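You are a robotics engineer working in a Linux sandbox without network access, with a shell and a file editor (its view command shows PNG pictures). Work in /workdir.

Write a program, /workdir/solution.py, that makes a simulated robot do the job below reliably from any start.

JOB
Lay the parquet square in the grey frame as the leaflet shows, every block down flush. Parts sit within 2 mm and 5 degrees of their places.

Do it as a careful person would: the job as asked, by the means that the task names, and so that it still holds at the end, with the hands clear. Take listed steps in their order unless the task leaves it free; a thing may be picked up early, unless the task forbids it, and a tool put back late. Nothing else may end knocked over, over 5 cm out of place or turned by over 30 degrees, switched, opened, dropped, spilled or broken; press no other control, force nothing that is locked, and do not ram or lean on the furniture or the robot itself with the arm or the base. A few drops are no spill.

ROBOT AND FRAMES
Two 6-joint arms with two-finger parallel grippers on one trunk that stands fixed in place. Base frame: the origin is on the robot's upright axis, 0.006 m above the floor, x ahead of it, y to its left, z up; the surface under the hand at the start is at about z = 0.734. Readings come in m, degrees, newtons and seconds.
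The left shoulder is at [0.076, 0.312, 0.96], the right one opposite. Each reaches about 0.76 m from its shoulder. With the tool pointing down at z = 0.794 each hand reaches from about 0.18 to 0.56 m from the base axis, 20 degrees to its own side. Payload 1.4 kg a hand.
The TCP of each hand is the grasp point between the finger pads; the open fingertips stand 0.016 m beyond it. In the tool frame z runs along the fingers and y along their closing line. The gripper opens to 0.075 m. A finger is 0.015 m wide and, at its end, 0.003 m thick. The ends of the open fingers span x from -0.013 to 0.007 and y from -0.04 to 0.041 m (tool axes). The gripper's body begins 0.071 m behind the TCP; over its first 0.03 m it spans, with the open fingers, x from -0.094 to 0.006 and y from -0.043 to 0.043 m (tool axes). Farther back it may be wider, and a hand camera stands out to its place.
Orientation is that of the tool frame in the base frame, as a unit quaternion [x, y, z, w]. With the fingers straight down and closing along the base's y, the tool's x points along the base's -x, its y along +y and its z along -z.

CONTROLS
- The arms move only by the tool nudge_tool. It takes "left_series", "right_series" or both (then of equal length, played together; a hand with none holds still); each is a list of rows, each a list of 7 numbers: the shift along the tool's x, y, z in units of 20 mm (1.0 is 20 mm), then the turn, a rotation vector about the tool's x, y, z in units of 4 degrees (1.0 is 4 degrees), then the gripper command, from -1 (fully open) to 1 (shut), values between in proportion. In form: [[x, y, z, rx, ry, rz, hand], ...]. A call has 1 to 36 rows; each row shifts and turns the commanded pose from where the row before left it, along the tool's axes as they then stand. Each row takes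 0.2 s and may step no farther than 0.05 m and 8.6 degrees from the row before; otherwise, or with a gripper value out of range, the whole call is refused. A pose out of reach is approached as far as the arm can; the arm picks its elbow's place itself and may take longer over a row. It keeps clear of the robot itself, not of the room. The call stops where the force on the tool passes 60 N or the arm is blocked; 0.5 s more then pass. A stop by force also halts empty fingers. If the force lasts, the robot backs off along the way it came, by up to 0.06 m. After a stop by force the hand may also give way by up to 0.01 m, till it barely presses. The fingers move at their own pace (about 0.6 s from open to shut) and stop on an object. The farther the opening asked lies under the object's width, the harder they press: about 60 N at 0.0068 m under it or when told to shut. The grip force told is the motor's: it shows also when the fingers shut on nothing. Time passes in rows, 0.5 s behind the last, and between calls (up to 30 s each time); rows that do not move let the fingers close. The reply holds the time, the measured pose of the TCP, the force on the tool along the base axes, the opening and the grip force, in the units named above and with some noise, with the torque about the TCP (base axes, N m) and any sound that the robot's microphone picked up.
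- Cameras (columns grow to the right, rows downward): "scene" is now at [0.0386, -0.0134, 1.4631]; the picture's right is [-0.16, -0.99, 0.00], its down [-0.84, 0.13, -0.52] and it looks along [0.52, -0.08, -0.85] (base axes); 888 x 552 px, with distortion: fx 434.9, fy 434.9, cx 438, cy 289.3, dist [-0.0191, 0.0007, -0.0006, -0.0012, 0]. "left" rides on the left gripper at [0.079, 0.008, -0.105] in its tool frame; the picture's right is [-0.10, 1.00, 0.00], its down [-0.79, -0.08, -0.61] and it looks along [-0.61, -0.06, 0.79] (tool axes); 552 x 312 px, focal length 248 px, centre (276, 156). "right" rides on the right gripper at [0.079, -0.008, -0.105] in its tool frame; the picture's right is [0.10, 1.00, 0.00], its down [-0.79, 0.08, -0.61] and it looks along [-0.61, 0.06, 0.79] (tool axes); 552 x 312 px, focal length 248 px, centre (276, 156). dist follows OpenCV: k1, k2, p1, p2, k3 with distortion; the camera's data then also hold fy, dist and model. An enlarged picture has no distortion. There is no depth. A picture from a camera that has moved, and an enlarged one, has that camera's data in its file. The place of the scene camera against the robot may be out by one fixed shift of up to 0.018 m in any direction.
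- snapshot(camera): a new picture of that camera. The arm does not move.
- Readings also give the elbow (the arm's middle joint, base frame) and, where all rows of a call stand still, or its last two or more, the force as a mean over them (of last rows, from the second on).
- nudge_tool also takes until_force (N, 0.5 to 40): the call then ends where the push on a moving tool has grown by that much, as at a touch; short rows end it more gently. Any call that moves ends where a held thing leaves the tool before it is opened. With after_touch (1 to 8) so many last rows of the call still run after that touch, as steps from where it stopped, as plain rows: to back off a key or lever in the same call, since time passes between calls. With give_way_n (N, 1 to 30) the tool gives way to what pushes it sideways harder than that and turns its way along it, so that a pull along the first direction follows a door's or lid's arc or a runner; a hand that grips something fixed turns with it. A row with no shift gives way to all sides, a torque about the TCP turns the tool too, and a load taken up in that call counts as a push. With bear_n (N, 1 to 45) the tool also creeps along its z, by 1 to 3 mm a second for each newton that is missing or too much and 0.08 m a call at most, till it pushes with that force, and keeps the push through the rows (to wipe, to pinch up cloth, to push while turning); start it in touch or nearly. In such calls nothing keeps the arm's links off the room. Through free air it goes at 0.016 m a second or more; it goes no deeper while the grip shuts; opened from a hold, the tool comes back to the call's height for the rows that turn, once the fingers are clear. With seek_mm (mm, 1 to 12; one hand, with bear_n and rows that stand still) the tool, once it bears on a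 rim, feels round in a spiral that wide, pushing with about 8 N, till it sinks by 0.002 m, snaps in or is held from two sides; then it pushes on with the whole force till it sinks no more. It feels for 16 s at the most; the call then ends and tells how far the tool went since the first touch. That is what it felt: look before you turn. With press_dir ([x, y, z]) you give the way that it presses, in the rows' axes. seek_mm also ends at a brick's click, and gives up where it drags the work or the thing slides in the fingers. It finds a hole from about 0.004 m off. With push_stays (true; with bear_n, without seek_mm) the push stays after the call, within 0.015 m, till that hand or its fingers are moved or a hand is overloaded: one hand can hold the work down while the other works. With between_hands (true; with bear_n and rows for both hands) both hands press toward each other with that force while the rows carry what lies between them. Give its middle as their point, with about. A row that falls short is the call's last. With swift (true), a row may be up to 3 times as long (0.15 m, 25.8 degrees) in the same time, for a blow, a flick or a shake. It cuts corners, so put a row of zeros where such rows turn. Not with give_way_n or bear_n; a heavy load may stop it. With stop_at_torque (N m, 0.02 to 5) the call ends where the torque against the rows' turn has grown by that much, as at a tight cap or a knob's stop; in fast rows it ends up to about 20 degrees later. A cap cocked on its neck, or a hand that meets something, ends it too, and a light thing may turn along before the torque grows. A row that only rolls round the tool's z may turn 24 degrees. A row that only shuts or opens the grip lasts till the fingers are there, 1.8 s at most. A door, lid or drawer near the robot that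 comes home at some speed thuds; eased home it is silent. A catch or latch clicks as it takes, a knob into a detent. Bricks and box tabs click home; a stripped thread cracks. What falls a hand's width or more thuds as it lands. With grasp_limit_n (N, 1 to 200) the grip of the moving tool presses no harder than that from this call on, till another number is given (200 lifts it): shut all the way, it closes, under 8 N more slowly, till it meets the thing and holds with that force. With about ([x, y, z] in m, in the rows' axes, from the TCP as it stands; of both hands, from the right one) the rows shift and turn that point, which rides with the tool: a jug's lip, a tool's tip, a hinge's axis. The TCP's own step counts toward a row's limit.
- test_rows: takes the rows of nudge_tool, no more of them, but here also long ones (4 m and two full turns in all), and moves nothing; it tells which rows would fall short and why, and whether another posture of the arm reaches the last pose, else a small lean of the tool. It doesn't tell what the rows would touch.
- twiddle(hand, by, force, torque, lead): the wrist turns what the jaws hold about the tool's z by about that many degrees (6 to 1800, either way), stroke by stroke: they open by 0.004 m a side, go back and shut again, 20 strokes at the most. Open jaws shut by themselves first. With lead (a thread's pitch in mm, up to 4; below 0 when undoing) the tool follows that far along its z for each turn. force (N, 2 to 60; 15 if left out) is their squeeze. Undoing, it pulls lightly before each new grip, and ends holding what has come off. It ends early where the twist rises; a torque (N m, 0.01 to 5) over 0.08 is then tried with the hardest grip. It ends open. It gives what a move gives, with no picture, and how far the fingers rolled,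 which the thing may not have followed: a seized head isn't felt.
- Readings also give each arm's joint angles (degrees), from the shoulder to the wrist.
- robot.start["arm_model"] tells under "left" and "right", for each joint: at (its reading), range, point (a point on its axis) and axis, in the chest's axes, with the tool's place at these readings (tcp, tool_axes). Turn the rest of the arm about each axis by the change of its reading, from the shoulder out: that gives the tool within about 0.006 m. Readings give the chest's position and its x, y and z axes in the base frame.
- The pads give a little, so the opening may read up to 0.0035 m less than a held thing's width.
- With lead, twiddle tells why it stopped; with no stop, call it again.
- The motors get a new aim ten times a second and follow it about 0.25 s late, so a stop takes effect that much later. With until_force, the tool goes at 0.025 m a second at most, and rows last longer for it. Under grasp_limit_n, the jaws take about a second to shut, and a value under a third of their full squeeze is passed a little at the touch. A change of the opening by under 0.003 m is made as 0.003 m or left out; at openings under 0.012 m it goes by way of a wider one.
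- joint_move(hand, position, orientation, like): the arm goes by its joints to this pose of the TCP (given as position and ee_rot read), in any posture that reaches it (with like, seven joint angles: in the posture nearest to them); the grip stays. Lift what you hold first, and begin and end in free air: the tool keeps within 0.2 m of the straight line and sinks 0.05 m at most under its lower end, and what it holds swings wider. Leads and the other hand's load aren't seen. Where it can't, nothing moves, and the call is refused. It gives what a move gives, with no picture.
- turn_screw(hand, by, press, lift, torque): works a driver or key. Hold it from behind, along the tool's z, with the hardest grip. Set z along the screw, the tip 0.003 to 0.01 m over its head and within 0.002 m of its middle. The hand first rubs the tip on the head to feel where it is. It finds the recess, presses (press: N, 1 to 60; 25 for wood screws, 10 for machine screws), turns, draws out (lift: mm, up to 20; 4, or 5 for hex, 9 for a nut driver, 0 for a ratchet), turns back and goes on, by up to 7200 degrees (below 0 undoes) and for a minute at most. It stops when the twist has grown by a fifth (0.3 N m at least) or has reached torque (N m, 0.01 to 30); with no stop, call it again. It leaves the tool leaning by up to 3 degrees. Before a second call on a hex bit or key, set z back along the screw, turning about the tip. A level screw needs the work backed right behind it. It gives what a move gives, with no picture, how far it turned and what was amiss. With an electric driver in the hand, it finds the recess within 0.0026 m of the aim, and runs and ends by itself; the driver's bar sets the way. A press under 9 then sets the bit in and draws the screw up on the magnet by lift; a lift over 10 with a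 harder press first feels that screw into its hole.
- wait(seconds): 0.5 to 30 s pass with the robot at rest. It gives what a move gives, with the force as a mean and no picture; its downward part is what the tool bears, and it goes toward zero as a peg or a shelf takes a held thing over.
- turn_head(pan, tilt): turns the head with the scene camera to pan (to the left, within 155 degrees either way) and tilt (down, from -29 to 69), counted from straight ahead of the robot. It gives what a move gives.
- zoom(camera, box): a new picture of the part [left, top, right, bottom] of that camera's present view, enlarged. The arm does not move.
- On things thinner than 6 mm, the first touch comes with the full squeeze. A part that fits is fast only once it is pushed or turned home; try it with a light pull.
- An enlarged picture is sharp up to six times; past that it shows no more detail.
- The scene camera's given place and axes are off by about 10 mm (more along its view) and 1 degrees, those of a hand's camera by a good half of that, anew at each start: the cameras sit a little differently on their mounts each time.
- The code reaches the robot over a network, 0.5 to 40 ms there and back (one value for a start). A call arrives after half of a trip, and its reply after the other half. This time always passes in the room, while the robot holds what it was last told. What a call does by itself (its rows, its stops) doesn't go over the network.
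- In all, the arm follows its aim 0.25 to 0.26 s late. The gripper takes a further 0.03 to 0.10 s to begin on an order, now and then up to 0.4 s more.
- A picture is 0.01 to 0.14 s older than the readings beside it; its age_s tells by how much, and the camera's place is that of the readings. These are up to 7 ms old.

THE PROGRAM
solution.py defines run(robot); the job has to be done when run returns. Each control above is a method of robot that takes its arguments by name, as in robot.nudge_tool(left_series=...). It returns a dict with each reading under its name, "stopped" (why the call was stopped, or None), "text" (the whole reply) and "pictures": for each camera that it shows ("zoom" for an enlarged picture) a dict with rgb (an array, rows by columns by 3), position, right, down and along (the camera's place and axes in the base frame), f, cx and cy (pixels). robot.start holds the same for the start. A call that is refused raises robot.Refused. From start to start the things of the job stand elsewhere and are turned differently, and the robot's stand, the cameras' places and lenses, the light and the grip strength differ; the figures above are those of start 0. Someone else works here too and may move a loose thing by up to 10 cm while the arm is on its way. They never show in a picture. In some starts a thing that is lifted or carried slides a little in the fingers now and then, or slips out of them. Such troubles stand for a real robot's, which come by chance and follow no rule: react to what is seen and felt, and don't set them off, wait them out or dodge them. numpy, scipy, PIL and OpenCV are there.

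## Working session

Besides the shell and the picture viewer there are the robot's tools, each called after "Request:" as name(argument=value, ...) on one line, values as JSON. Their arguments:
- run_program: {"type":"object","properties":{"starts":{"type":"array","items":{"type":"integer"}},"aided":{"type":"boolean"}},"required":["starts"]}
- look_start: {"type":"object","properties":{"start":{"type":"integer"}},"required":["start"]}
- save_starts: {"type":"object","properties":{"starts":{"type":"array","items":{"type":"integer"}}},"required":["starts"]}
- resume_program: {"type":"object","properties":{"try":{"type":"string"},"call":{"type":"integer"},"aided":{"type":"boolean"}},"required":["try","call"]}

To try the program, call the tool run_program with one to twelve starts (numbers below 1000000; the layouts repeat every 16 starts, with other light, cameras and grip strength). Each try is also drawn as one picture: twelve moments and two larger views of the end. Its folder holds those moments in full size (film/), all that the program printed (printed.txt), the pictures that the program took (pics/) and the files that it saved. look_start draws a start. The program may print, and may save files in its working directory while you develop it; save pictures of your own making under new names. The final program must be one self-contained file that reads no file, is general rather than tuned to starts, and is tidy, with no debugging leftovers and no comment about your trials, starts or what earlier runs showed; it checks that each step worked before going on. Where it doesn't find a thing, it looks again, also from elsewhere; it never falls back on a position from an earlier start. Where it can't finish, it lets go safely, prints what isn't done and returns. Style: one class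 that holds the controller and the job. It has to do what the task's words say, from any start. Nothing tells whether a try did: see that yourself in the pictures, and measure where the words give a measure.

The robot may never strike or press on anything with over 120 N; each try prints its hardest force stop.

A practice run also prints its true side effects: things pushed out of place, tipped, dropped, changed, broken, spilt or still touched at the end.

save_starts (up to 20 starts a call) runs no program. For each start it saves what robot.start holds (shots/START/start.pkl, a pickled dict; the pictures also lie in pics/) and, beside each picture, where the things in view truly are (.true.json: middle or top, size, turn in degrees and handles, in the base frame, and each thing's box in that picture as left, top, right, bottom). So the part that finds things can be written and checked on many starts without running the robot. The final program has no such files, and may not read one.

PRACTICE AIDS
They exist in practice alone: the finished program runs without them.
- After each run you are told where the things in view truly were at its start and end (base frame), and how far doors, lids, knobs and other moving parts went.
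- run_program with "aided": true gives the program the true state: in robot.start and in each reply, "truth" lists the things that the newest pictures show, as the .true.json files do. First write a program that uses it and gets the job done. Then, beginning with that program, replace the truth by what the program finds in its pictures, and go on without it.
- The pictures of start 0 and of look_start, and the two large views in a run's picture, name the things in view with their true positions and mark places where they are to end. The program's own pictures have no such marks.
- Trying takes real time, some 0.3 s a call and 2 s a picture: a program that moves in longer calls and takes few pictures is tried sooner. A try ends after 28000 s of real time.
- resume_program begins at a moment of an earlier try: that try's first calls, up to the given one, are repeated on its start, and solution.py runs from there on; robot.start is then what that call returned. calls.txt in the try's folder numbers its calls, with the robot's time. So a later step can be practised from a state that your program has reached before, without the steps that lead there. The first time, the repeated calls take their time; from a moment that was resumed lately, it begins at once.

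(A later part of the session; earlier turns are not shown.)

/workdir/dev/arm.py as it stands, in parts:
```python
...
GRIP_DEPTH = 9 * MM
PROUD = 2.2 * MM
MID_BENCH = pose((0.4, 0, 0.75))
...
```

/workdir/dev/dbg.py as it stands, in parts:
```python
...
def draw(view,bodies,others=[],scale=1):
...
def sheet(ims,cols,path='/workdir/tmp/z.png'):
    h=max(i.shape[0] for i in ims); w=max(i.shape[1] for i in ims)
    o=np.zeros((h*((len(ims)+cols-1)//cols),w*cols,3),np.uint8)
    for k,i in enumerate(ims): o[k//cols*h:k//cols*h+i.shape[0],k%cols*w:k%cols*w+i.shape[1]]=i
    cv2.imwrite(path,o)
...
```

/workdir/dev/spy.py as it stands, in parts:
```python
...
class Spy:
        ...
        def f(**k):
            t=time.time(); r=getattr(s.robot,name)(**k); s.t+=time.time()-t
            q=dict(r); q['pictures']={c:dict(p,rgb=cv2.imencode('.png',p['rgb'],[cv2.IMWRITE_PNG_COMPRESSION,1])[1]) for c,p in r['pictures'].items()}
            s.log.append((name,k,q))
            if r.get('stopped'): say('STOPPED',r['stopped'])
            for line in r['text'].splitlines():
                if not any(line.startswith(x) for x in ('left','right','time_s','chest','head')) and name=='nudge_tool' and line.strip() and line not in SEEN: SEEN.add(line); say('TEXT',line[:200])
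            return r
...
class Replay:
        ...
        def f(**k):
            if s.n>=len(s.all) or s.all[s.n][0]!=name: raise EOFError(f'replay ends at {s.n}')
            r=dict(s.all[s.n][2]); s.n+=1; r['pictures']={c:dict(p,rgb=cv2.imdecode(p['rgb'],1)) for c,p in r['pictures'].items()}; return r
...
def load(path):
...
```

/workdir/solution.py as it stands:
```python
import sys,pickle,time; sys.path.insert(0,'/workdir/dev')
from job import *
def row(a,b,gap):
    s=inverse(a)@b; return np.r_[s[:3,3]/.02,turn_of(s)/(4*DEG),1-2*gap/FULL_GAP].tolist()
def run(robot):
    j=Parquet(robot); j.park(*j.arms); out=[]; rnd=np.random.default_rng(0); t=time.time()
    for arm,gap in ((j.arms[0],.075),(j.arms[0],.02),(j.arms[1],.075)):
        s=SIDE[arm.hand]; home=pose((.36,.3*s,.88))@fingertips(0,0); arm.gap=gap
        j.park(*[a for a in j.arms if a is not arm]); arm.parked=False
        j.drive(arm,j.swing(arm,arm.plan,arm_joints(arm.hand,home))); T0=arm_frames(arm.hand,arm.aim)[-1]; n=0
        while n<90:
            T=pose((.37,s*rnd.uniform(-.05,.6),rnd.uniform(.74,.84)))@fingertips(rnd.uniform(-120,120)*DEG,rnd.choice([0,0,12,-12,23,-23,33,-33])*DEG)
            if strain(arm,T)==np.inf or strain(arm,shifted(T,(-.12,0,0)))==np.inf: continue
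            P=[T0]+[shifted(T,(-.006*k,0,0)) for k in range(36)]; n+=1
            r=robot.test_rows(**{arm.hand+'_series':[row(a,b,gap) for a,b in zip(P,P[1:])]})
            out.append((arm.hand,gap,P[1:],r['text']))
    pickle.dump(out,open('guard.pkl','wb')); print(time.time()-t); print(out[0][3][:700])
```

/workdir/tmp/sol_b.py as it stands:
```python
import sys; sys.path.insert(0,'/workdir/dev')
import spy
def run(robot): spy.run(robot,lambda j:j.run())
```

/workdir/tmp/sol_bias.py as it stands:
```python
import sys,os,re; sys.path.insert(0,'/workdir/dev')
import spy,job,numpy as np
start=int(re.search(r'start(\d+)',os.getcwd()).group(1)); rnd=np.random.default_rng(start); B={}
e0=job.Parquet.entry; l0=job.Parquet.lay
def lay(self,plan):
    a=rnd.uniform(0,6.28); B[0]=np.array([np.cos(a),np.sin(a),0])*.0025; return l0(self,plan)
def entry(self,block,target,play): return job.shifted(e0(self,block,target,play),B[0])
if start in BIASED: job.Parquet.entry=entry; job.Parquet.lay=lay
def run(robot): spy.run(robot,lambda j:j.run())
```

```bash
cd /workdir && sed -n '/^  93 /,/^  99 put_away/p' runs/021_start10/trace.txt | cut -c1-170; python3 dev/brief.py runs/021_start{4,5,13,14} | cut -c1-400 | grep -E "==|(\(.*){5}|NO:|trace|put_away|STOP|flush" | grep -v final
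```

```text
  93   refresh oak True 1.00 n69 moved [ 0.   0.  -0.2 -0.1  4.4 -0.1] slot[-6.6 -4.4 12.7 -0.7  5.7 -0.1]
  94   drive 12 miss [ 0.1  0.2 -0.3  0.3 -0.1  0. ] F [ 0. -1. -1.] gap 36.7 
  95   look right sup 1.00 n89 [-0.46  0.15 -0.76 -0.02  0.11 -0.01]
  96   refresh oak True 0.91 n64 moved [ 0.  -0.1 -0.2 -0.1 -0.   0. ] slot[-0.7 -2.9 22.7 -0.3  0.   0. ]
  97   drive 33 miss [ 4.   0.5 14.5  0.6 -0.9  0. ] F [-5. -3.  4.] gap 36.7 
  98   look right sup 0.98 n83 [-0.61  2.12  1.08  0.12 -0.12  0.12]
  99   refresh oak True 1.00 n68 moved [0.7 0.1 0.5 0.  4.4 0. ] slot[-4.4 -3.9 13.1 -0.5  5.6  0.1]
  99 -> lay False
  99 put_away right
== runs/021_start4 => 
91 lay r c1 (-3.6 -4.1 23.9) (-0.2 1.3 25.5) (0. 0.6 7.5) (-0.7 -0.7 22.4) (0.4 0.4 5.7) (-0.2 -0.1 23.3) (0.8 -0. 4.5) (-0.4 -0.4 24.4) (0.8 -0.2 1.2) | => o[0.9 -0.1 0. 0.2]
151 lay r c1 (-3.2 1.9 23.3) (0.4 -0.2 24.2) (0.9 -0. 7.) (0.4 0.2 22.) (0.7 -0.4 6.9) (1.2 0.5 23.7) (0.4 -1.2 1.) | => o[-0. -1.9 0. 0.1] o[-0.3 0.4 0. 0.]
273 ->   => o[0.4 0.3 0. -0.] o[-0.6 0.6 0.1 -0.] w[-0.8 0.8 -0. -0.1] o[0. 0.8 0.1 -0.] NO:walnut0.36/0.39 o[0.9 0.4 0. 0.] w[-0.5 0.9 0. 0.1] w[0.7 -0.4 -0. 0.] trace walnut<366.8 -235.9 7.2 y86.5 t0.0> add_block walnut <333.5 -216.5 36.9 y73.6 t13.7>
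== runs/021_start5 => 
70 relay  STOPPED stopped in row 5 (right hand): the held thing left t -> travel False -> put False => trace oak<0.3 -280.8 7.2 y-178.9 t0.0> add_block oak <1.0 -286.7 7.2 y-177.9 t0.0>
381 lay r c0 (2.2 0.5 24.3) (-0.1 -0.7 23.7) (0.9 1.2 16.8) (0.4 0.8 22.6) (0.1 0.7 10.7) | => m[0.6 -1. -0. -0.1]
429 check_flush  m0.3 m0.4 m0.3 w0.1 o0.1 c0.4 w-0.0 o0.7 w-0.2 m0.2 w0.4 o0.2 o0.1
== runs/021_start13 => 
47 lay r c6 (4.5 -0.4 22.3) (-0.3 1.1 24.3) (-1.3 -1.4 7.3) (0.2 -0.9 24.7) (-0.4 0.1 1.) | => o[-0.5 0.7 0. 0.1]
132 lay l c5 (2.8 3.8 20.3) (1.1 0.4 22.8) (-2.2 -0.3 16.1) (-0.7 0.7 23.2) (0.2 -0.7 3.4) | => o[-0.2 -1.1 0. -0.3] o[-0.5 0.6 0. -0.]
256 lay r c1 (0.9 0.7 26.1) (0.3 -1.1 24.3) (0. 0.8 17.4) (-0.1 -0.3 24.) (-0.6 -0.4 11.1) | => m[-1.7 -4.2 0. -0.3]
382 check_flush  m0.3 m0.3 o0.3 m0.5 m0.4 o0.4 o0.1 w-0.5 c-0.1 w1.0 w-0.3 w0.6 o0.2
== runs/021_start14 => 
408 lay r c1 (2.3 1.8 29.6) (-1.4 0.1 24.5) (2.2 -0.1 17.) (1.8 0.4 23.9) (0.5 0.6 9.4) | => c[0.9 1.5 -0. 0.1]
430 check_flush  m-0.4 m0.3 w0.5 o-0.4 m0.9 o0.2 o0.6 w-0.3 w1.9 c0.8 o0.5 w0.7 m0.1
```

```bash
cd /workdir && sed -n '/^ 468 check_flush/,$p' runs/021_start7/trace.txt | grep -v "drive\|offsets" | cut -c1-130 | head -48; python3 - <<'E'
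import sys; sys.path.insert(0,'/workdir/dev')
import spy
from dbg import *
from job import *
D,F,get=spy.load('runs/021_start7'); n=[f.n for f in F if f.what=='refresh' and len(f.views)==3][0]
g=get(n,'refresh',12); g.block.pose=g.after
ims=[draw(v,g.blocks,[g.frame],1) for v in g.views]; ims[0]=cv2.resize(ims[0],None,fx=.62,fy=.62,interpolation=cv2.INTER_AREA); sheet(ims[1:]+ims[:1],2)
E
```

```text
 468 check_flush
 469   travel left <10.4 47.8 81.6 y77.7 t25.0>
 472   look left sup 0.97 n266 [ 0.09  0.51  0.46 -0.04  0.07  0.09]
 472   travel right <-10.4 -47.8 81.6 y-102.3 t25.0>
 477   look right sup 1.00 n253 [ 0.37 -0.47 -0.04 -0.03  0.01 -0.12]
 477   flush maple True 1.00 proud 0.5
 477   flush maple True 1.00 proud 0.1
 477   flush maple True 1.00 proud 0.7
 477   flush oak True 0.99 proud 2.7
 477   flush walnut True 1.00 proud 0.1
 477   flush cherry True 1.00 proud 0.7
 477   flush maple True 1.00 proud 0.2
 477   flush oak True 1.00 proud 0.7
 477   flush walnut True 1.00 proud 0.6
 477   flush oak True 1.00 proud 0.3
 477   flush oak True 1.00 proud 0.1
 477   flush walnut True 1.00 proud 1.7
 477   flush walnut True 0.92 proud -0.8
 477 poke {arm=left block=oak<0.5 97.1 20.1 y0.1 t2.4> start=<38.6 102.8 40.6 y-167.3 t20.0> way=[-0. -0. -1.] stroke=[-0. -0. -0.
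 477   travel left <38.6 102.8 62.6 y-167.3 t20.0>
 482   look left sup 0.98 n167 [ 0.5  -0.76 -0.02 -0.05 -0.15 -0.03]
 484 survey
 487   recheck oak True 0.94 n72 moved [-1.1 -1.7  0.  -0.  -0.  -1. ] slot[-0.6  0.4  0.  -0.  -0.  -1. ]
 487   recheck walnut True 1.00 n20 moved [-0.1  1.3 -0.   0.   0.   0.6] slot[ 0.6  0.5 -0.9  0.1  0.   0.3]
 487 check_flush
 488   travel left <10.4 47.8 81.6 y77.7 t25.0>
 491   look left sup 0.97 n231 [-0.09  1.06  0.26  0.09  0.11  0.07]
 491   travel right <-10.4 -47.8 81.6 y-102.3 t25.0>
 496   look right sup 1.00 n235 [ 0.22 -0.13  0.28  0.03 -0.02  0.01]
 496   flush maple True 1.00 proud 0.8
 496   flush maple True 1.00 proud -0.1
 496   flush maple True 1.00 proud 0.9
 496   flush oak True 0.94 proud 1.3
 496   flush walnut True 1.00 proud 0.0
 496   flush cherry True 1.00 proud 1.1
 496   flush maple True 1.00 proud 0.3
 496   flush oak True 1.00 proud 0.8
 496   flush walnut True 1.00 proud 0.6
 496   flush oak True 1.00 proud 0.5
 496   flush oak True 0.99 proud 0.3
 496   flush walnut True 1.00 proud 2.2
 496   flush walnut True 0.99 proud 1.8
 498 real 807 s, robot 731 s
 498 final c(1.5 0.3) m(-0.1 2.0) m(1.4 0.7) m(0.7 0.6) m(-1.2 1.3) o(-0.8 0.7) o(0.2 1.2) o(-0.8 1.0) o(0.1 0.2) w(-0.3 2.5) w(1.
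```

View /workdir/tmp/z.png

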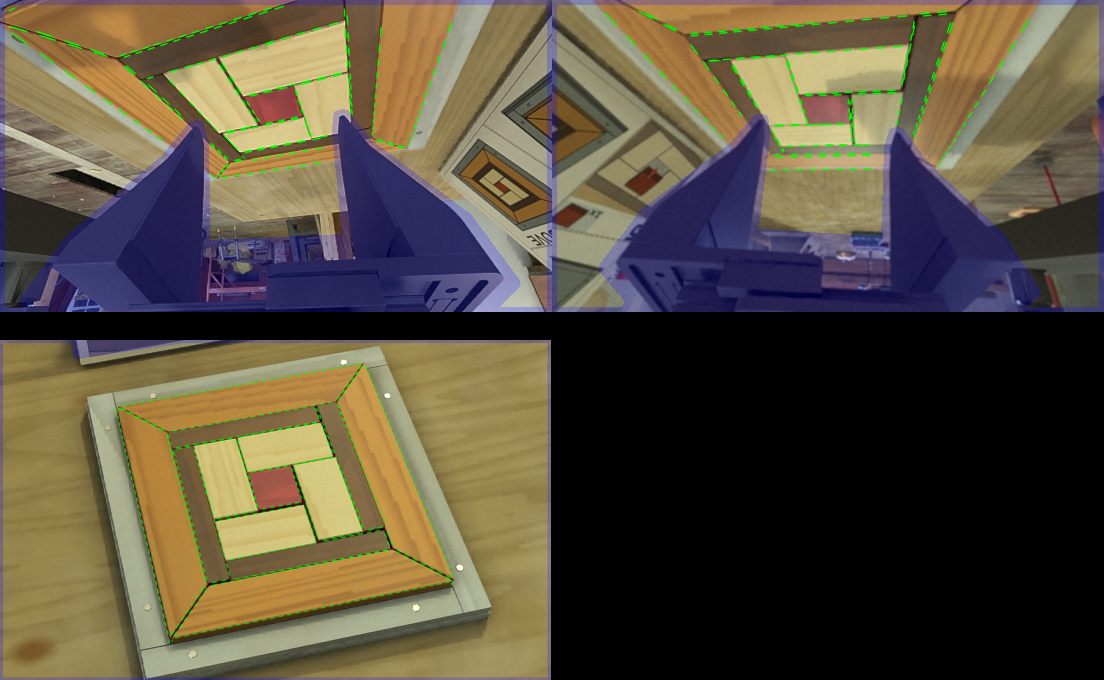

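```bash
cd /workdir && sed -i 's/^PROUD = 2.2/PROUD = 2.5/' dev/arm.py && cp tmp/sol_b.py solution.py && python3 dev/kin.py 3 10 14
df -h /workdir | tail -1; du -sh runs
```

```text
10 13 {} 6s edge19 fast34 jump8 Or0>8s96 pokeo1/95 Or0>0 Or0>2 Or0>0 Wl0>1 Wl0>1 Wl0>0 Wl0>0 Ml0>0 Ml3>3 Ml1>0 Ml0>3 Cl0>0
14 13 {} 7s edge19 fast38 jump8 Or0>5 Or0>put(-30,16,-121)0 Ol0>0 Or0>1 Or0>0 Wl0>1 Wl0>3 Wl0>0 Wl0>0 Ml0>0 Mr2>2 Ml0>0 Ml0>2 Cl1>2
/dev/vda        252G  7.0G   75G   9% /
4.9G	runs
```

Request:
run_program(starts=[16,17,18,19,20,22,24,25,26,27,28,31])

```text
start 16: the program ran to its end; ended at 1312 s after 499 calls; force stops 0; side effects: none; picture: runs/023_start16/film.png
truly, at the start (base frame, m): oak border middle [0.346, -0.052, 0.744], turned 79.0 degrees; oak border middle [0.467, -0.265, 0.744], turned 4.0 degrees; oak border middle [0.44, -0.384, 0.744], turned -14.0 degrees; oak border middle [0.549, -0.488, 0.744], turned 173.0 degrees; walnut strip middle [0.659, 0.163, 0.744], turned -5.0 degrees; walnut strip middle [0.511, 0.104, 0.744], turned -2.0 degrees; walnut strip middle [0.586, 0.29, 0.744], turned -36.0 degrees; walnut strip middle [0.567, 0.423, 0.744], turned 124.0 degrees; maple block middle [0.381, 0.158, 0.744], turned 154.0 degrees; maple block middle [0.421, 0.431, 0.744], turned 12.0 degrees; maple block middle [0.679, 0.38, 0.744], turned -158.0 degrees; maple block middle [0.454, 0.297, 0.744], turned 109.0 degrees; cherry square middle [0.509, 0.195, 0.744], turned 42.0 degrees; stripped gear middle [0.427, 0.746, 0.738], turned -65.0 degrees
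truly, at the end (base frame, m): oak border middle [0.533, 0.04, 0.756], turned 175.0 degrees; oak border middle [0.62, -0.062, 0.756], turned 85.0 degrees; oak border middle [0.517, -0.15, 0.756], turned -5.0 degrees; oak border middle [0.429, -0.046, 0.756], turned -95.0 degrees; walnut strip middle [0.529, -0.123, 0.756], turned -5.0 degrees; walnut strip middle [0.592, -0.05, 0.755], turned -95.0 degrees; walnut strip middle [0.521, 0.013, 0.756], turned -5.0 degrees; walnut strip middle [0.457, -0.058, 0.756], turned 85.0 degrees; maple block middle [0.488, -0.032, 0.756], turned 85.0 degrees; maple block middle [0.547, -0.018, 0.756], turned -5.0 degrees; maple block middle [0.504, -0.092, 0.756], turned 175.0 degrees; maple block middle [0.562, -0.078, 0.756], turned 85.0 degrees; cherry square middle [0.526, -0.054, 0.756], turned -5.0 degrees
The parquet square is laid.

start 17: the program ran to its end; ended at 1350 s after 528 calls; force stops 0; side effects: none; picture: runs/023_start17/film.png
truly, at the start (base frame, m): oak border middle [0.318, -0.191, 0.741], turned -79.0 degrees; oak border middle [0.409, -0.396, 0.741], turned 150.0 degrees; oak border middle [0.377, -0.506, 0.741], turned -10.0 degrees; oak border middle [0.426, -0.575, 0.741], turned 175.0 degrees; walnut strip middle [0.716, 0.029, 0.741], turned 171.0 degrees; walnut strip middle [0.659, 0.084, 0.741], turned -4.0 degrees; walnut strip middle [0.538, 0.353, 0.741], turned 115.0 degrees; walnut strip middle [0.717, 0.224, 0.741], turned -43.0 degrees; maple block middle [0.443, -0.014, 0.741], turned -73.0 degrees; maple block middle [0.529, 0.186, 0.741], turned 69.0 degrees; maple block middle [0.409, 0.096, 0.741], turned -25.0 degrees; maple block middle [0.402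, 0.202, 0.741], turned -43.0 degrees; cherry square middle [0.619, -0.029, 0.741], turned 65.0 degrees
truly, at the end (base frame, m): oak border middle [0.403, -0.2, 0.753], turned -96.0 degrees; oak border middle [0.593, -0.22, 0.753], turned 84.0 degrees; oak border middle [0.487, -0.306, 0.753], turned -6.0 degrees; oak border middle [0.509, -0.116, 0.753], turned 174.0 degrees; walnut strip middle [0.499, -0.279, 0.753], turned -6.0 degrees; walnut strip middle [0.496, -0.143, 0.753], turned -6.0 degrees; walnut strip middle [0.566, -0.208, 0.753], turned -96.0 degrees; walnut strip middle [0.43, -0.212, 0.753], turned -96.0 degrees; maple block middle [0.521, -0.174, 0.753], turned 174.0 degrees; maple block middle [0.534, -0.234, 0.753], turned -96.0 degrees; maple block middle [0.462, -0.186, 0.753], turned -96.0 degrees; maple block middle [0.474, -0.247, 0.753], turned 174.0 degrees; cherry square middle [0.497, -0.211, 0.753], turned -96.0 degrees; stripped gear middle [0.42, 0.593, 0.736], turned -66.0 degrees
The parquet square is laid.

start 18: the program ran to its end; ended at 1018 s after 405 calls; force stops 0; side effects: none; picture: runs/023_start18/film.png
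truly, at the start (base frame, m): oak border middle [0.457, -0.027, 0.755], turned 16.0 degrees; oak border middle [0.479, -0.108, 0.755], turned 19.0 degrees; oak border middle [0.587, -0.168, 0.755], turned 15.0 degrees; oak border middle [0.586, -0.251, 0.755], turned 20.0 degrees; walnut strip middle [0.583, 0.464, 0.755], turned -38.0 degrees; walnut strip middle [0.448, 0.722, 0.755], turned 93.0 degrees; walnut strip middle [0.461, 0.591, 0.755], turned 21.0 degrees; walnut strip middle [0.292, 0.574, 0.755], turned -102.0 degrees; maple block middle [0.245, 0.319, 0.755], turned -106.0 degrees; maple block middle [0.379, 0.343, 0.755], turned 14.0 degrees; maple block middle [0.349, 0.464, 0.755], turned -5.0 degrees; maple block middle [0.213, 0.457, 0.755], turned -114.0 degrees; cherry square middle [0.279, 0.141, 0.755], turned 165.0 degrees
truly, at the end (base frame, m): oak border middle [0.366, 0.131, 0.767], turned -75.0 degrees; oak border middle [0.482, 0.063, 0.767], turned 15.0 degrees; oak border middle [0.551, 0.179, 0.767], turned 105.0 degrees; oak border middle [0.434, 0.248, 0.767], turned -165.0 degrees; walnut strip middle [0.521, 0.18, 0.767], turned -75.0 degrees; walnut strip middle [0.396, 0.129, 0.767], turned -75.0 degrees; walnut strip middle [0.485, 0.093, 0.767], turned 15.0 degrees; walnut strip middle [0.433, 0.218, 0.767], turned -165.0 degrees; maple block middle [0.467, 0.198, 0.767], turned -166.0 degrees; maple block middle [0.501, 0.146, 0.767], turned -76.0 degrees; maple block middle [0.45, 0.113, 0.767], turned 14.0 degrees; maple block middle [0.416, 0.165, 0.767], turned -75.0 degrees; cherry square middle [0.458, 0.154, 0.767], turned -76.0 degrees; blue tray middle [0.243, 0.843, 0.758], turned -79.0 degrees
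The parquet square is laid.

start 19: the program ran to its end; ended at 586 s after 286 calls; force stops 0; side effects: none; picture: runs/023_start19/film.png
truly, at the start (base frame, m): oak border middle [0.366, -0.355, 0.758], turned 169.0 degrees; oak border middle [0.407, -0.446, 0.758], turned -3.0 degrees; oak border middle [0.42, -0.512, 0.758], turned -8.0 degrees; oak border middle [0.312, -0.564, 0.758], turned -9.0 degrees; walnut strip middle [0.48, 0.103, 0.758], turned 156.0 degrees; walnut strip middle [0.644, 0.218, 0.758], turned 136.0 degrees; walnut strip middle [0.495, 0.176, 0.758], turned -2.0 degrees; walnut strip middle [0.416, 0.277, 0.758], turned 0.0 degrees; maple block middle [0.314, 0.008, 0.758], turned -164.0 degrees; maple block middle [0.334, 0.088, 0.758], turned -15.0 degrees; maple block middle [0.338, 0.364, 0.758], turned 4.0 degrees; maple block middle [0.344, 0.216, 0.758], turned -14.0 degrees; cherry square middle [0.604, 0.01, 0.758], turned 115.0 degrees; blue tray middle [0.491, 0.539, 0.761], turned -101.0 degrees; stripped gear middle [0.371, 0.624, 0.752], turned -67.0 degrees
truly, at the end (base frame, m): oak border middle [0.448, -0.085, 0.77], turned 173.0 degrees; oak border middle [0.531, -0.192, 0.77], turned 83.0 degrees; oak border middle [0.424, -0.275, 0.77], turned -7.0 degrees; oak border middle [0.341, -0.168, 0.77], turned -97.0 degrees; walnut strip middle [0.503, -0.183, 0.77], turned 83.0 degrees; walnut strip middle [0.44, -0.247, 0.781], turned -7.0 degrees; walnut strip middle [0.368, -0.18, 0.77], turned -97.0 degrees; walnut strip middle [0.435, -0.112, 0.77], turned -7.0 degrees; maple block middle [0.314, 0.008, 0.758], turned -164.0 degrees; maple block middle [0.334, 0.088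, 0.758], turned -15.0 degrees; maple block middle [0.338, 0.364, 0.758], turned 4.0 degrees; maple block middle [0.344, 0.216, 0.758], turned -14.0 degrees; cherry square middle [0.604, 0.01, 0.758], turned 115.0 degrees; stripped gear middle [0.371, 0.624, 0.752], turned -67.0 degrees
Not done; still to be laid: 1 walnut, 4 maple, 1 cherry.

start 20: the program ran to its end; ended at 1935 s after 757 calls; force stops 0; side effects: none; picture: runs/023_start20/film.png
truly, at the start (base frame, m): oak border middle [0.507, -0.274, 0.745], turned -11.0 degrees; oak border middle [0.524, -0.362, 0.745], turned 2.0 degrees; oak border middle [0.477, -0.422, 0.745], turned 0.0 degrees; oak border middle [0.418, -0.518, 0.745], turned -1.0 degrees; walnut strip middle [0.465, 0.08, 0.745], turned -9.0 degrees; walnut strip middle [0.639, 0.229, 0.745], turned -175.0 degrees; walnut strip middle [0.672, 0.273, 0.745], turned 178.0 degrees; walnut strip middle [0.49, 0.309, 0.745], turned 16.0 degrees; maple block middle [0.318, -0.132, 0.745], turned -117.0 degrees; maple block middle [0.338, 0.208, 0.745], turned 35.0 degrees; maple block middle [0.542, 0.427, 0.745], turned 160.0 degrees; maple block middle [0.371, 0.418, 0.745], turned 140.0 degrees; cherry square middle [0.51, 0.158, 0.745], turned 54.0 degrees; blue tray middle [0.455, 0.636, 0.748], turned -93.0 degrees; stripped gear middle [0.324, 0.704, 0.739], turned -59.0 degrees
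truly, at the end (base frame, m): oak border middle [0.503, -0.179, 0.757], turned 1.0 degrees; oak border middle [0.596, -0.082, 0.757], turned 91.0 degrees; oak border middle [0.405, -0.085, 0.757], turned -89.0 degrees; oak border middle [0.5, 0.012, 0.757], turned -179.0 degrees; walnut strip middle [0.434, -0.093, 0.757], turned -89.0 degrees; walnut strip middle [0.568, -0.072, 0.757], turned 91.0 degrees; walnut strip middle [0.512, -0.151, 0.757], turned 1.0 degrees; walnut strip middle [0.49, -0.016, 0.757], turned 1.0 degrees; maple block middle [0.54, -0.103, 0.757], turned -89.0 degrees; maple block middle [0.518, -0.044, 0.757], turned 1.0 degrees; maple block middle [0.484, -0.123, 0.757], turned -179.0 degrees; maple block middle [0.462, -0.064, 0.757], turned 91.0 degrees; cherry square middle [0.502, -0.083, 0.757], turned 90.0 degrees; stripped gear middle [0.324, 0.704, 0.739], turned -59.0 degrees
Not done; still to be laid: 1 walnut.

start 22: the program ran to its end; ended at 910 s after 383 calls; force stops 0; side effects: none; picture: runs/023_start22/film.png
truly, at the start (base frame, m): oak border middle [0.346, -0.351, 0.743], turned 7.0 degrees; oak border middle [0.386, -0.446, 0.743], turned -5.0 degrees; oak border middle [0.37, -0.509, 0.743], turned -8.0 degrees; oak border middle [0.374, -0.597, 0.743], turned -4.0 degrees; walnut strip middle [0.57, 0.087, 0.743], turned -9.0 degrees; walnut strip middle [0.422, 0.022, 0.743], turned -11.0 degrees; walnut strip middle [0.319, 0.183, 0.743], turned 18.0 degrees; walnut strip middle [0.607, 0.278, 0.743], turned 115.0 degrees; maple block middle [0.287, -0.016, 0.743], turned -127.0 degrees; maple block middle [0.452, 0.298, 0.743], turned 47.0 degrees; maple block middle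 [0.355, 0.283, 0.743], turned -103.0 degrees; maple block middle [0.341, 0.099, 0.743], turned -9.0 degrees; cherry square middle [0.564, 0.028, 0.743], turned -176.0 degrees; blue tray middle [0.474, 0.54, 0.746], turned -100.0 degrees; stripped gear middle [0.352, 0.624, 0.738], turned -66.0 degrees; leaflet middle [0.69, -0.291, 0.866], turned -94.0 degrees
truly, at the end (base frame, m): oak border middle [0.525, -0.189, 0.755], turned 84.0 degrees; oak border middle [0.335, -0.169, 0.755], turned -96.0 degrees; oak border middle [0.42, -0.274, 0.755], turned -6.0 degrees; oak border middle [0.44, -0.084, 0.755], turned 174.0 degrees; walnut strip middle [0.428, -0.111, 0.755], turned -6.0 degrees; walnut strip middle [0.433, -0.247, 0.755], turned -6.0 degrees; walnut strip middle [0.498, -0.177, 0.755], turned 84.0 degrees; walnut strip middle [0.362, -0.181, 0.755], turned 84.0 degrees; maple block middle [0.466, -0.203, 0.755], turned -96.0 degrees; maple block middle [0.394, -0.156, 0.755], turned -96.0 degrees; maple block middle [0.453, -0.142, 0.755], turned 174.0 degrees; maple block middle [0.407, -0.215, 0.755], turned -6.0 degrees; cherry square middle [0.43, -0.178, 0.755], turned -6.0 degrees; stripped gear middle [0.352, 0.624, 0.738], turned -66.0 degrees
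The parquet square is laid.

start 24: the program ran to its end; ended at 1120 s after 443 calls; force stops 0; side effects: none; picture: runs/023_start24/film.png
truly, at the start (base frame, m): oak border middle [0.475, -0.131, 0.756], turned 6.0 degrees; oak border middle [0.594, -0.205, 0.756], turned 3.0 degrees; oak border middle [0.525, -0.295, 0.756], turned 14.0 degrees; oak border middle [0.523, -0.377, 0.756], turned -179.0 degrees; walnut strip middle [0.461, 0.224, 0.756], turned 14.0 degrees; walnut strip middle [0.457, 0.367, 0.756], turned 9.0 degrees; walnut strip middle [0.48, 0.434, 0.756], turned 8.0 degrees; walnut strip middle [0.471, 0.475, 0.756], turned 15.0 degrees; maple block middle [0.236, 0.388, 0.756], turned -71.0 degrees; maple block middle [0.352, 0.272, 0.756], turned -110.0 degrees; maple block middle [0.258, 0.275, 0.756], turned 55.0 degrees; maple block middle [0.458, 0.542, 0.756], turned -32.0 degrees; cherry square middle [0.343, 0.453, 0.756], turned -177.0 degrees; leaflet middle [0.717, 0.224, 0.88], turned -70.0 degrees
truly, at the end (base frame, m): oak border middle [0.458, 0.137, 0.768], turned -168.0 degrees; oak border middle [0.571, 0.063, 0.768], turned 102.0 degrees; oak border middle [0.497, -0.05, 0.768], turned 12.0 degrees; oak border middle [0.384, 0.023, 0.768], turned -78.0 degrees; walnut strip middle [0.413, 0.019, 0.768], turned -78.0 degrees; walnut strip middle [0.541, 0.067, 0.768], turned -78.0 degrees; walnut strip middle [0.501, -0.021, 0.768], turned 12.0 degrees; walnut strip middle [0.455, 0.107, 0.768], turned 12.0 degrees; maple block middle [0.487, 0.085, 0.768], turned 12.0 degrees; maple block middle [0.52, 0.031, 0.768], turned 102.0 degrees; maple block middle [0.435, 0.055, 0.768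], turned -78.0 degrees; maple block middle [0.468, 0.001, 0.768], turned 12.0 degrees; cherry square middle [0.479, 0.042, 0.768], turned -168.0 degrees; blue tray middle [0.295, 0.741, 0.759], turned -82.0 degrees
The parquet square is laid.

start 25: the program ran to its end; ended at 1081 s after 432 calls; force stops 0; side effects: none; picture: runs/023_start25/film.png
truly, at the start (base frame, m): oak border middle [0.483, -0.132, 0.745], turned -169.0 degrees; oak border middle [0.43, -0.231, 0.745], turned 6.0 degrees; oak border middle [0.397, -0.294, 0.745], turned 3.0 degrees; oak border middle [0.393, -0.385, 0.745], turned 1.0 degrees; walnut strip middle [0.403, 0.212, 0.745], turned -6.0 degrees; walnut strip middle [0.647, 0.476, 0.745], turned 109.0 degrees; walnut strip middle [0.384, 0.425, 0.745], turned 7.0 degrees; walnut strip middle [0.455, 0.537, 0.745], turned 31.0 degrees; maple block middle [0.233, 0.057, 0.745], turned 177.0 degrees; maple block middle [0.229, 0.173, 0.745], turned 103.0 degrees; maple block middle [0.243, 0.518, 0.745], turned -158.0 degrees; maple block middle [0.37, 0.317, 0.745], turned -162.0 degrees; cherry square middle [0.546, 0.323, 0.745], turned 179.0 degrees; leaflet middle [0.715, 0.005, 0.868], turned -89.0 degrees
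truly, at the end (base frame, m): oak border middle [0.321, 0.042, 0.757], turned -87.0 degrees; oak border middle [0.512, 0.051, 0.757], turned 93.0 degrees; oak border middle [0.413, 0.141, 0.757], turned -177.0 degrees; oak border middle [0.421, -0.049, 0.757], turned 3.0 degrees; walnut strip middle [0.484, 0.059, 0.757], turned -87.0 degrees; walnut strip middle [0.35, 0.032, 0.757], turned 93.0 degrees; walnut strip middle [0.405, 0.113, 0.757], turned 3.0 degrees; walnut strip middle [0.43, -0.021, 0.757], turned 3.0 degrees; maple block middle [0.378, 0.063, 0.757], turned -88.0 degrees; maple block middle [0.435, 0.086, 0.757], turned -177.0 degrees; maple block middle [0.399, 0.006, 0.757], turned -177.0 degrees; maple block middle [0.457, 0.028, 0.757], turned 93.0 degrees; cherry square middle [0.417, 0.044, 0.757], turned -177.0 degrees; stripped gear middle [0.215, 0.827, 0.74], turned -57.0 degrees; blue tray middle [0.348, 0.764, 0.748], turned -91.0 degrees
The parquet square is laid.

start 26: the program ran to its end; ended at 1052 s after 410 calls; force stops 0; side effects: none; picture: runs/023_start26/film.png
truly, at the start (base frame, m): oak border middle [0.444, -0.128, 0.751], turned -152.0 degrees; oak border middle [0.481, -0.214, 0.751], turned 8.0 degrees; oak border middle [0.479, -0.311, 0.751], turned -154.0 degrees; oak border middle [0.545, -0.374, 0.751], turned -166.0 degrees; walnut strip middle [0.47, 0.242, 0.751], turned -174.0 degrees; walnut strip middle [0.528, 0.4, 0.751], turned -8.0 degrees; walnut strip middle [0.464, 0.476, 0.751], turned 4.0 degrees; walnut strip middle [0.407, 0.513, 0.751], turned 14.0 degrees; maple block middle [0.327, 0.564, 0.751], turned -103.0 degrees; maple block middle [0.214, 0.244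, 0.751], turned 149.0 degrees; maple block middle [0.262, 0.355, 0.751], turned -172.0 degrees; maple block middle [0.222, 0.464, 0.751], turned -83.0 degrees; cherry square middle [0.328, 0.209, 0.751], turned -140.0 degrees; leaflet middle [0.7, 0.136, 0.874], turned -77.0 degrees
truly, at the end (base frame, m): oak border middle [0.344, 0.036, 0.763], turned -75.0 degrees; oak border middle [0.46, -0.031, 0.763], turned 15.0 degrees; oak border middle [0.528, 0.086, 0.763], turned 105.0 degrees; oak border middle [0.411, 0.153, 0.763], turned -165.0 degrees; walnut strip middle [0.499, 0.087, 0.763], turned 105.0 degrees; walnut strip middle [0.463, -0.002, 0.763], turned 15.0 degrees; walnut strip middle [0.374, 0.034, 0.763], turned -75.0 degrees; walnut strip middle [0.41, 0.124, 0.763], turned 15.0 degrees; maple block middle [0.479, 0.052, 0.763], turned 105.0 degrees; maple block middle [0.394, 0.069, 0.763], turned -75.0 degrees; maple block middle [0.445, 0.104, 0.763], turned -165.0 degrees; maple block middle [0.427, 0.018, 0.763], turned -165.0 degrees; cherry square middle [0.437, 0.062, 0.763], turned -75.0 degrees; blue tray middle [0.216, 0.747, 0.754], turned -79.0 degrees
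The parquet square is laid.

start 27: the program ran to its end; ended at 1328 s after 502 calls; force stops 0; side effects: none; picture: runs/023_start27/film.png
truly, at the start (base frame, m): oak border middle [0.479, -0.28, 0.752], turned 8.0 degrees; oak border middle [0.455, -0.364, 0.752], turned 1.0 degrees; oak border middle [0.512, -0.427, 0.752], turned -2.0 degrees; oak border middle [0.574, -0.52, 0.752], turned -8.0 degrees; walnut strip middle [0.51, 0.127, 0.752], turned -86.0 degrees; walnut strip middle [0.712, 0.234, 0.752], turned 9.0 degrees; walnut strip middle [0.55, 0.268, 0.752], turned -173.0 degrees; walnut strip middle [0.548, 0.352, 0.752], turned -10.0 degrees; maple block middle [0.517, 0.464, 0.752], turned 95.0 degrees; maple block middle [0.405, 0.233, 0.752], turned 27.0 degrees; maple block middle [0.422, 0.384, 0.752], turned -149.0 degrees; maple block middle [0.683, 0.128, 0.752], turned 20.0 degrees; cherry square middle [0.382, 0.077, 0.752], turned 57.0 degrees; stripped gear middle [0.392, 0.699, 0.747], turned -61.0 degrees; blue tray middle [0.521, 0.626, 0.755], turned -95.0 degrees
truly, at the end (base frame, m): oak border middle [0.541, -0.19, 0.764], turned -1.0 degrees; oak border middle [0.447, -0.092, 0.764], turned -91.0 degrees; oak border middle [0.638, -0.096, 0.764], turned 89.0 degrees; oak border middle [0.545, 0.001, 0.764], turned 179.0 degrees; walnut strip middle [0.61, -0.085, 0.764], turned -91.0 degrees; walnut strip middle [0.551, -0.162, 0.764], turned 179.0 degrees; walnut strip middle [0.475, -0.103, 0.764], turned 89.0 degrees; walnut strip middle [0.536, -0.027, 0.764], turned -1.0 degrees; maple block middle [0.563, -0.056, 0.764], turned -1.0 degrees; maple block middle [0.504, -0.074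, 0.764], turned -91.0 degrees; maple block middle [0.524, -0.132, 0.764], turned -1.0 degrees; maple block middle [0.581, -0.114, 0.764], turned 89.0 degrees; cherry square middle [0.544, -0.094, 0.764], turned 90.0 degrees; stripped gear middle [0.392, 0.699, 0.747], turned -61.0 degrees
The parquet square is laid.

start 28: the program ran to its end; ended at 1152 s after 439 calls; force stops 0; side effects: none; picture: runs/023_start28/film.png
truly, at the start (base frame, m): oak border middle [0.312, -0.293, 0.757], turned -20.0 degrees; oak border middle [0.345, -0.385, 0.757], turned -7.0 degrees; oak border middle [0.254, -0.435, 0.757], turned 170.0 degrees; oak border middle [0.3, -0.52, 0.757], turned 164.0 degrees; walnut strip middle [0.566, 0.156, 0.757], turned -150.0 degrees; walnut strip middle [0.485, 0.071, 0.757], turned -174.0 degrees; walnut strip middle [0.656, 0.352, 0.757], turned -99.0 degrees; walnut strip middle [0.522, 0.412, 0.757], turned 34.0 degrees; maple block middle [0.348, 0.196, 0.757], turned -127.0 degrees; maple block middle [0.348, 0.322, 0.757], turned -88.0 degrees; maple block middle [0.453, 0.248, 0.757], turned 74.0 degrees; maple block middle [0.27, 0.252, 0.757], turned 77.0 degrees; cherry square middle [0.278, 0.043, 0.757], turned -89.0 degrees; stripped gear middle [0.372, 0.683, 0.752], turned -68.0 degrees; blue tray middle [0.49, 0.595, 0.76], turned -102.0 degrees; leaflet middle [0.697, -0.278, 0.88], turned -90.0 degrees
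truly, at the end (base frame, m): oak border middle [0.405, -0.217, 0.769], turned -8.0 degrees; oak border middle [0.513, -0.137, 0.769], turned 82.0 degrees; oak border middle [0.324, -0.109, 0.769], turned -98.0 degrees; oak border middle [0.433, -0.028, 0.769], turned 172.0 degrees; walnut strip middle [0.351, -0.121, 0.769], turned 82.0 degrees; walnut strip middle [0.487, -0.123, 0.769], turned -98.0 degrees; walnut strip middle [0.418, -0.191, 0.769], turned 172.0 degrees; walnut strip middle [0.42, -0.055, 0.769], turned -8.0 degrees; maple block middle [0.393, -0.157, 0.769], turned 171.0 degrees; maple block middle [0.444, -0.087, 0.769], turned 171.0 degrees; maple block middle [0.383, -0.097, 0.769], turned 82.0 degrees; maple block middle [0.453, -0.147, 0.769], turned 82.0 degrees; cherry square middle [0.418, -0.121, 0.769], turned -98.0 degrees; stripped gear middle [0.372, 0.683, 0.752], turned -68.0 degrees
The parquet square is laid.

start 31: the program ran to its end; ended at 1126 s after 440 calls; force stops 0; side effects: none; picture: runs/023_start31/film.png
truly, at the start (base frame, m): oak border middle [0.57, -0.232, 0.754], turned -9.0 degrees; oak border middle [0.366, -0.17, 0.754], turned 93.0 degrees; oak border middle [0.581, -0.387, 0.754], turned -6.0 degrees; oak border middle [0.622, -0.462, 0.754], turned 2.0 degrees; walnut strip middle [0.494, 0.195, 0.754], turned 2.0 degrees; walnut strip middle [0.574, 0.142, 0.754], turned -173.0 degrees; walnut strip middle [0.56, 0.291, 0.754], turned -156.0 degrees; walnut strip middle [0.631, 0.404, 0.754], turned 160.0 degrees; maple block middle [0.356, 0.334, 0.754], turned -105.0 degrees; maple block middle [0.343, 0.089, 0.754], turned 135.0 degrees; maple block middle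 [0.37, 0.203, 0.754], turned 50.0 degrees; maple block middle [0.482, 0.504, 0.754], turned -75.0 degrees; cherry square middle [0.415, 0.122, 0.754], turned -178.0 degrees; blue tray middle [0.47, 0.664, 0.757], turned -92.0 degrees; stripped gear middle [0.337, 0.729, 0.749], turned -58.0 degrees
truly, at the end (base frame, m): oak border middle [0.537, -0.149, 0.766], turned 2.0 degrees; oak border middle [0.53, 0.042, 0.766], turned -178.0 degrees; oak border middle [0.628, -0.05, 0.766], turned 92.0 degrees; oak border middle [0.437, -0.058, 0.766], turned -88.0 degrees; walnut strip middle [0.521, 0.013, 0.766], turned 2.0 degrees; walnut strip middle [0.6, -0.041, 0.766], turned 92.0 degrees; walnut strip middle [0.466, -0.066, 0.766], turned 92.0 degrees; walnut strip middle [0.546, -0.121, 0.766], turned -178.0 degrees; maple block middle [0.493, -0.036, 0.766], turned 92.0 degrees; maple block middle [0.573, -0.072, 0.766], turned 92.0 degrees; maple block middle [0.515, -0.093, 0.766], turned 2.0 degrees; maple block middle [0.551, -0.014, 0.766], turned -178.0 degrees; cherry square middle [0.534, -0.054, 0.766], turned 93.0 degrees; stripped gear middle [0.337, 0.729, 0.749], turned -58.0 degrees
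The parquet square is laid.
```

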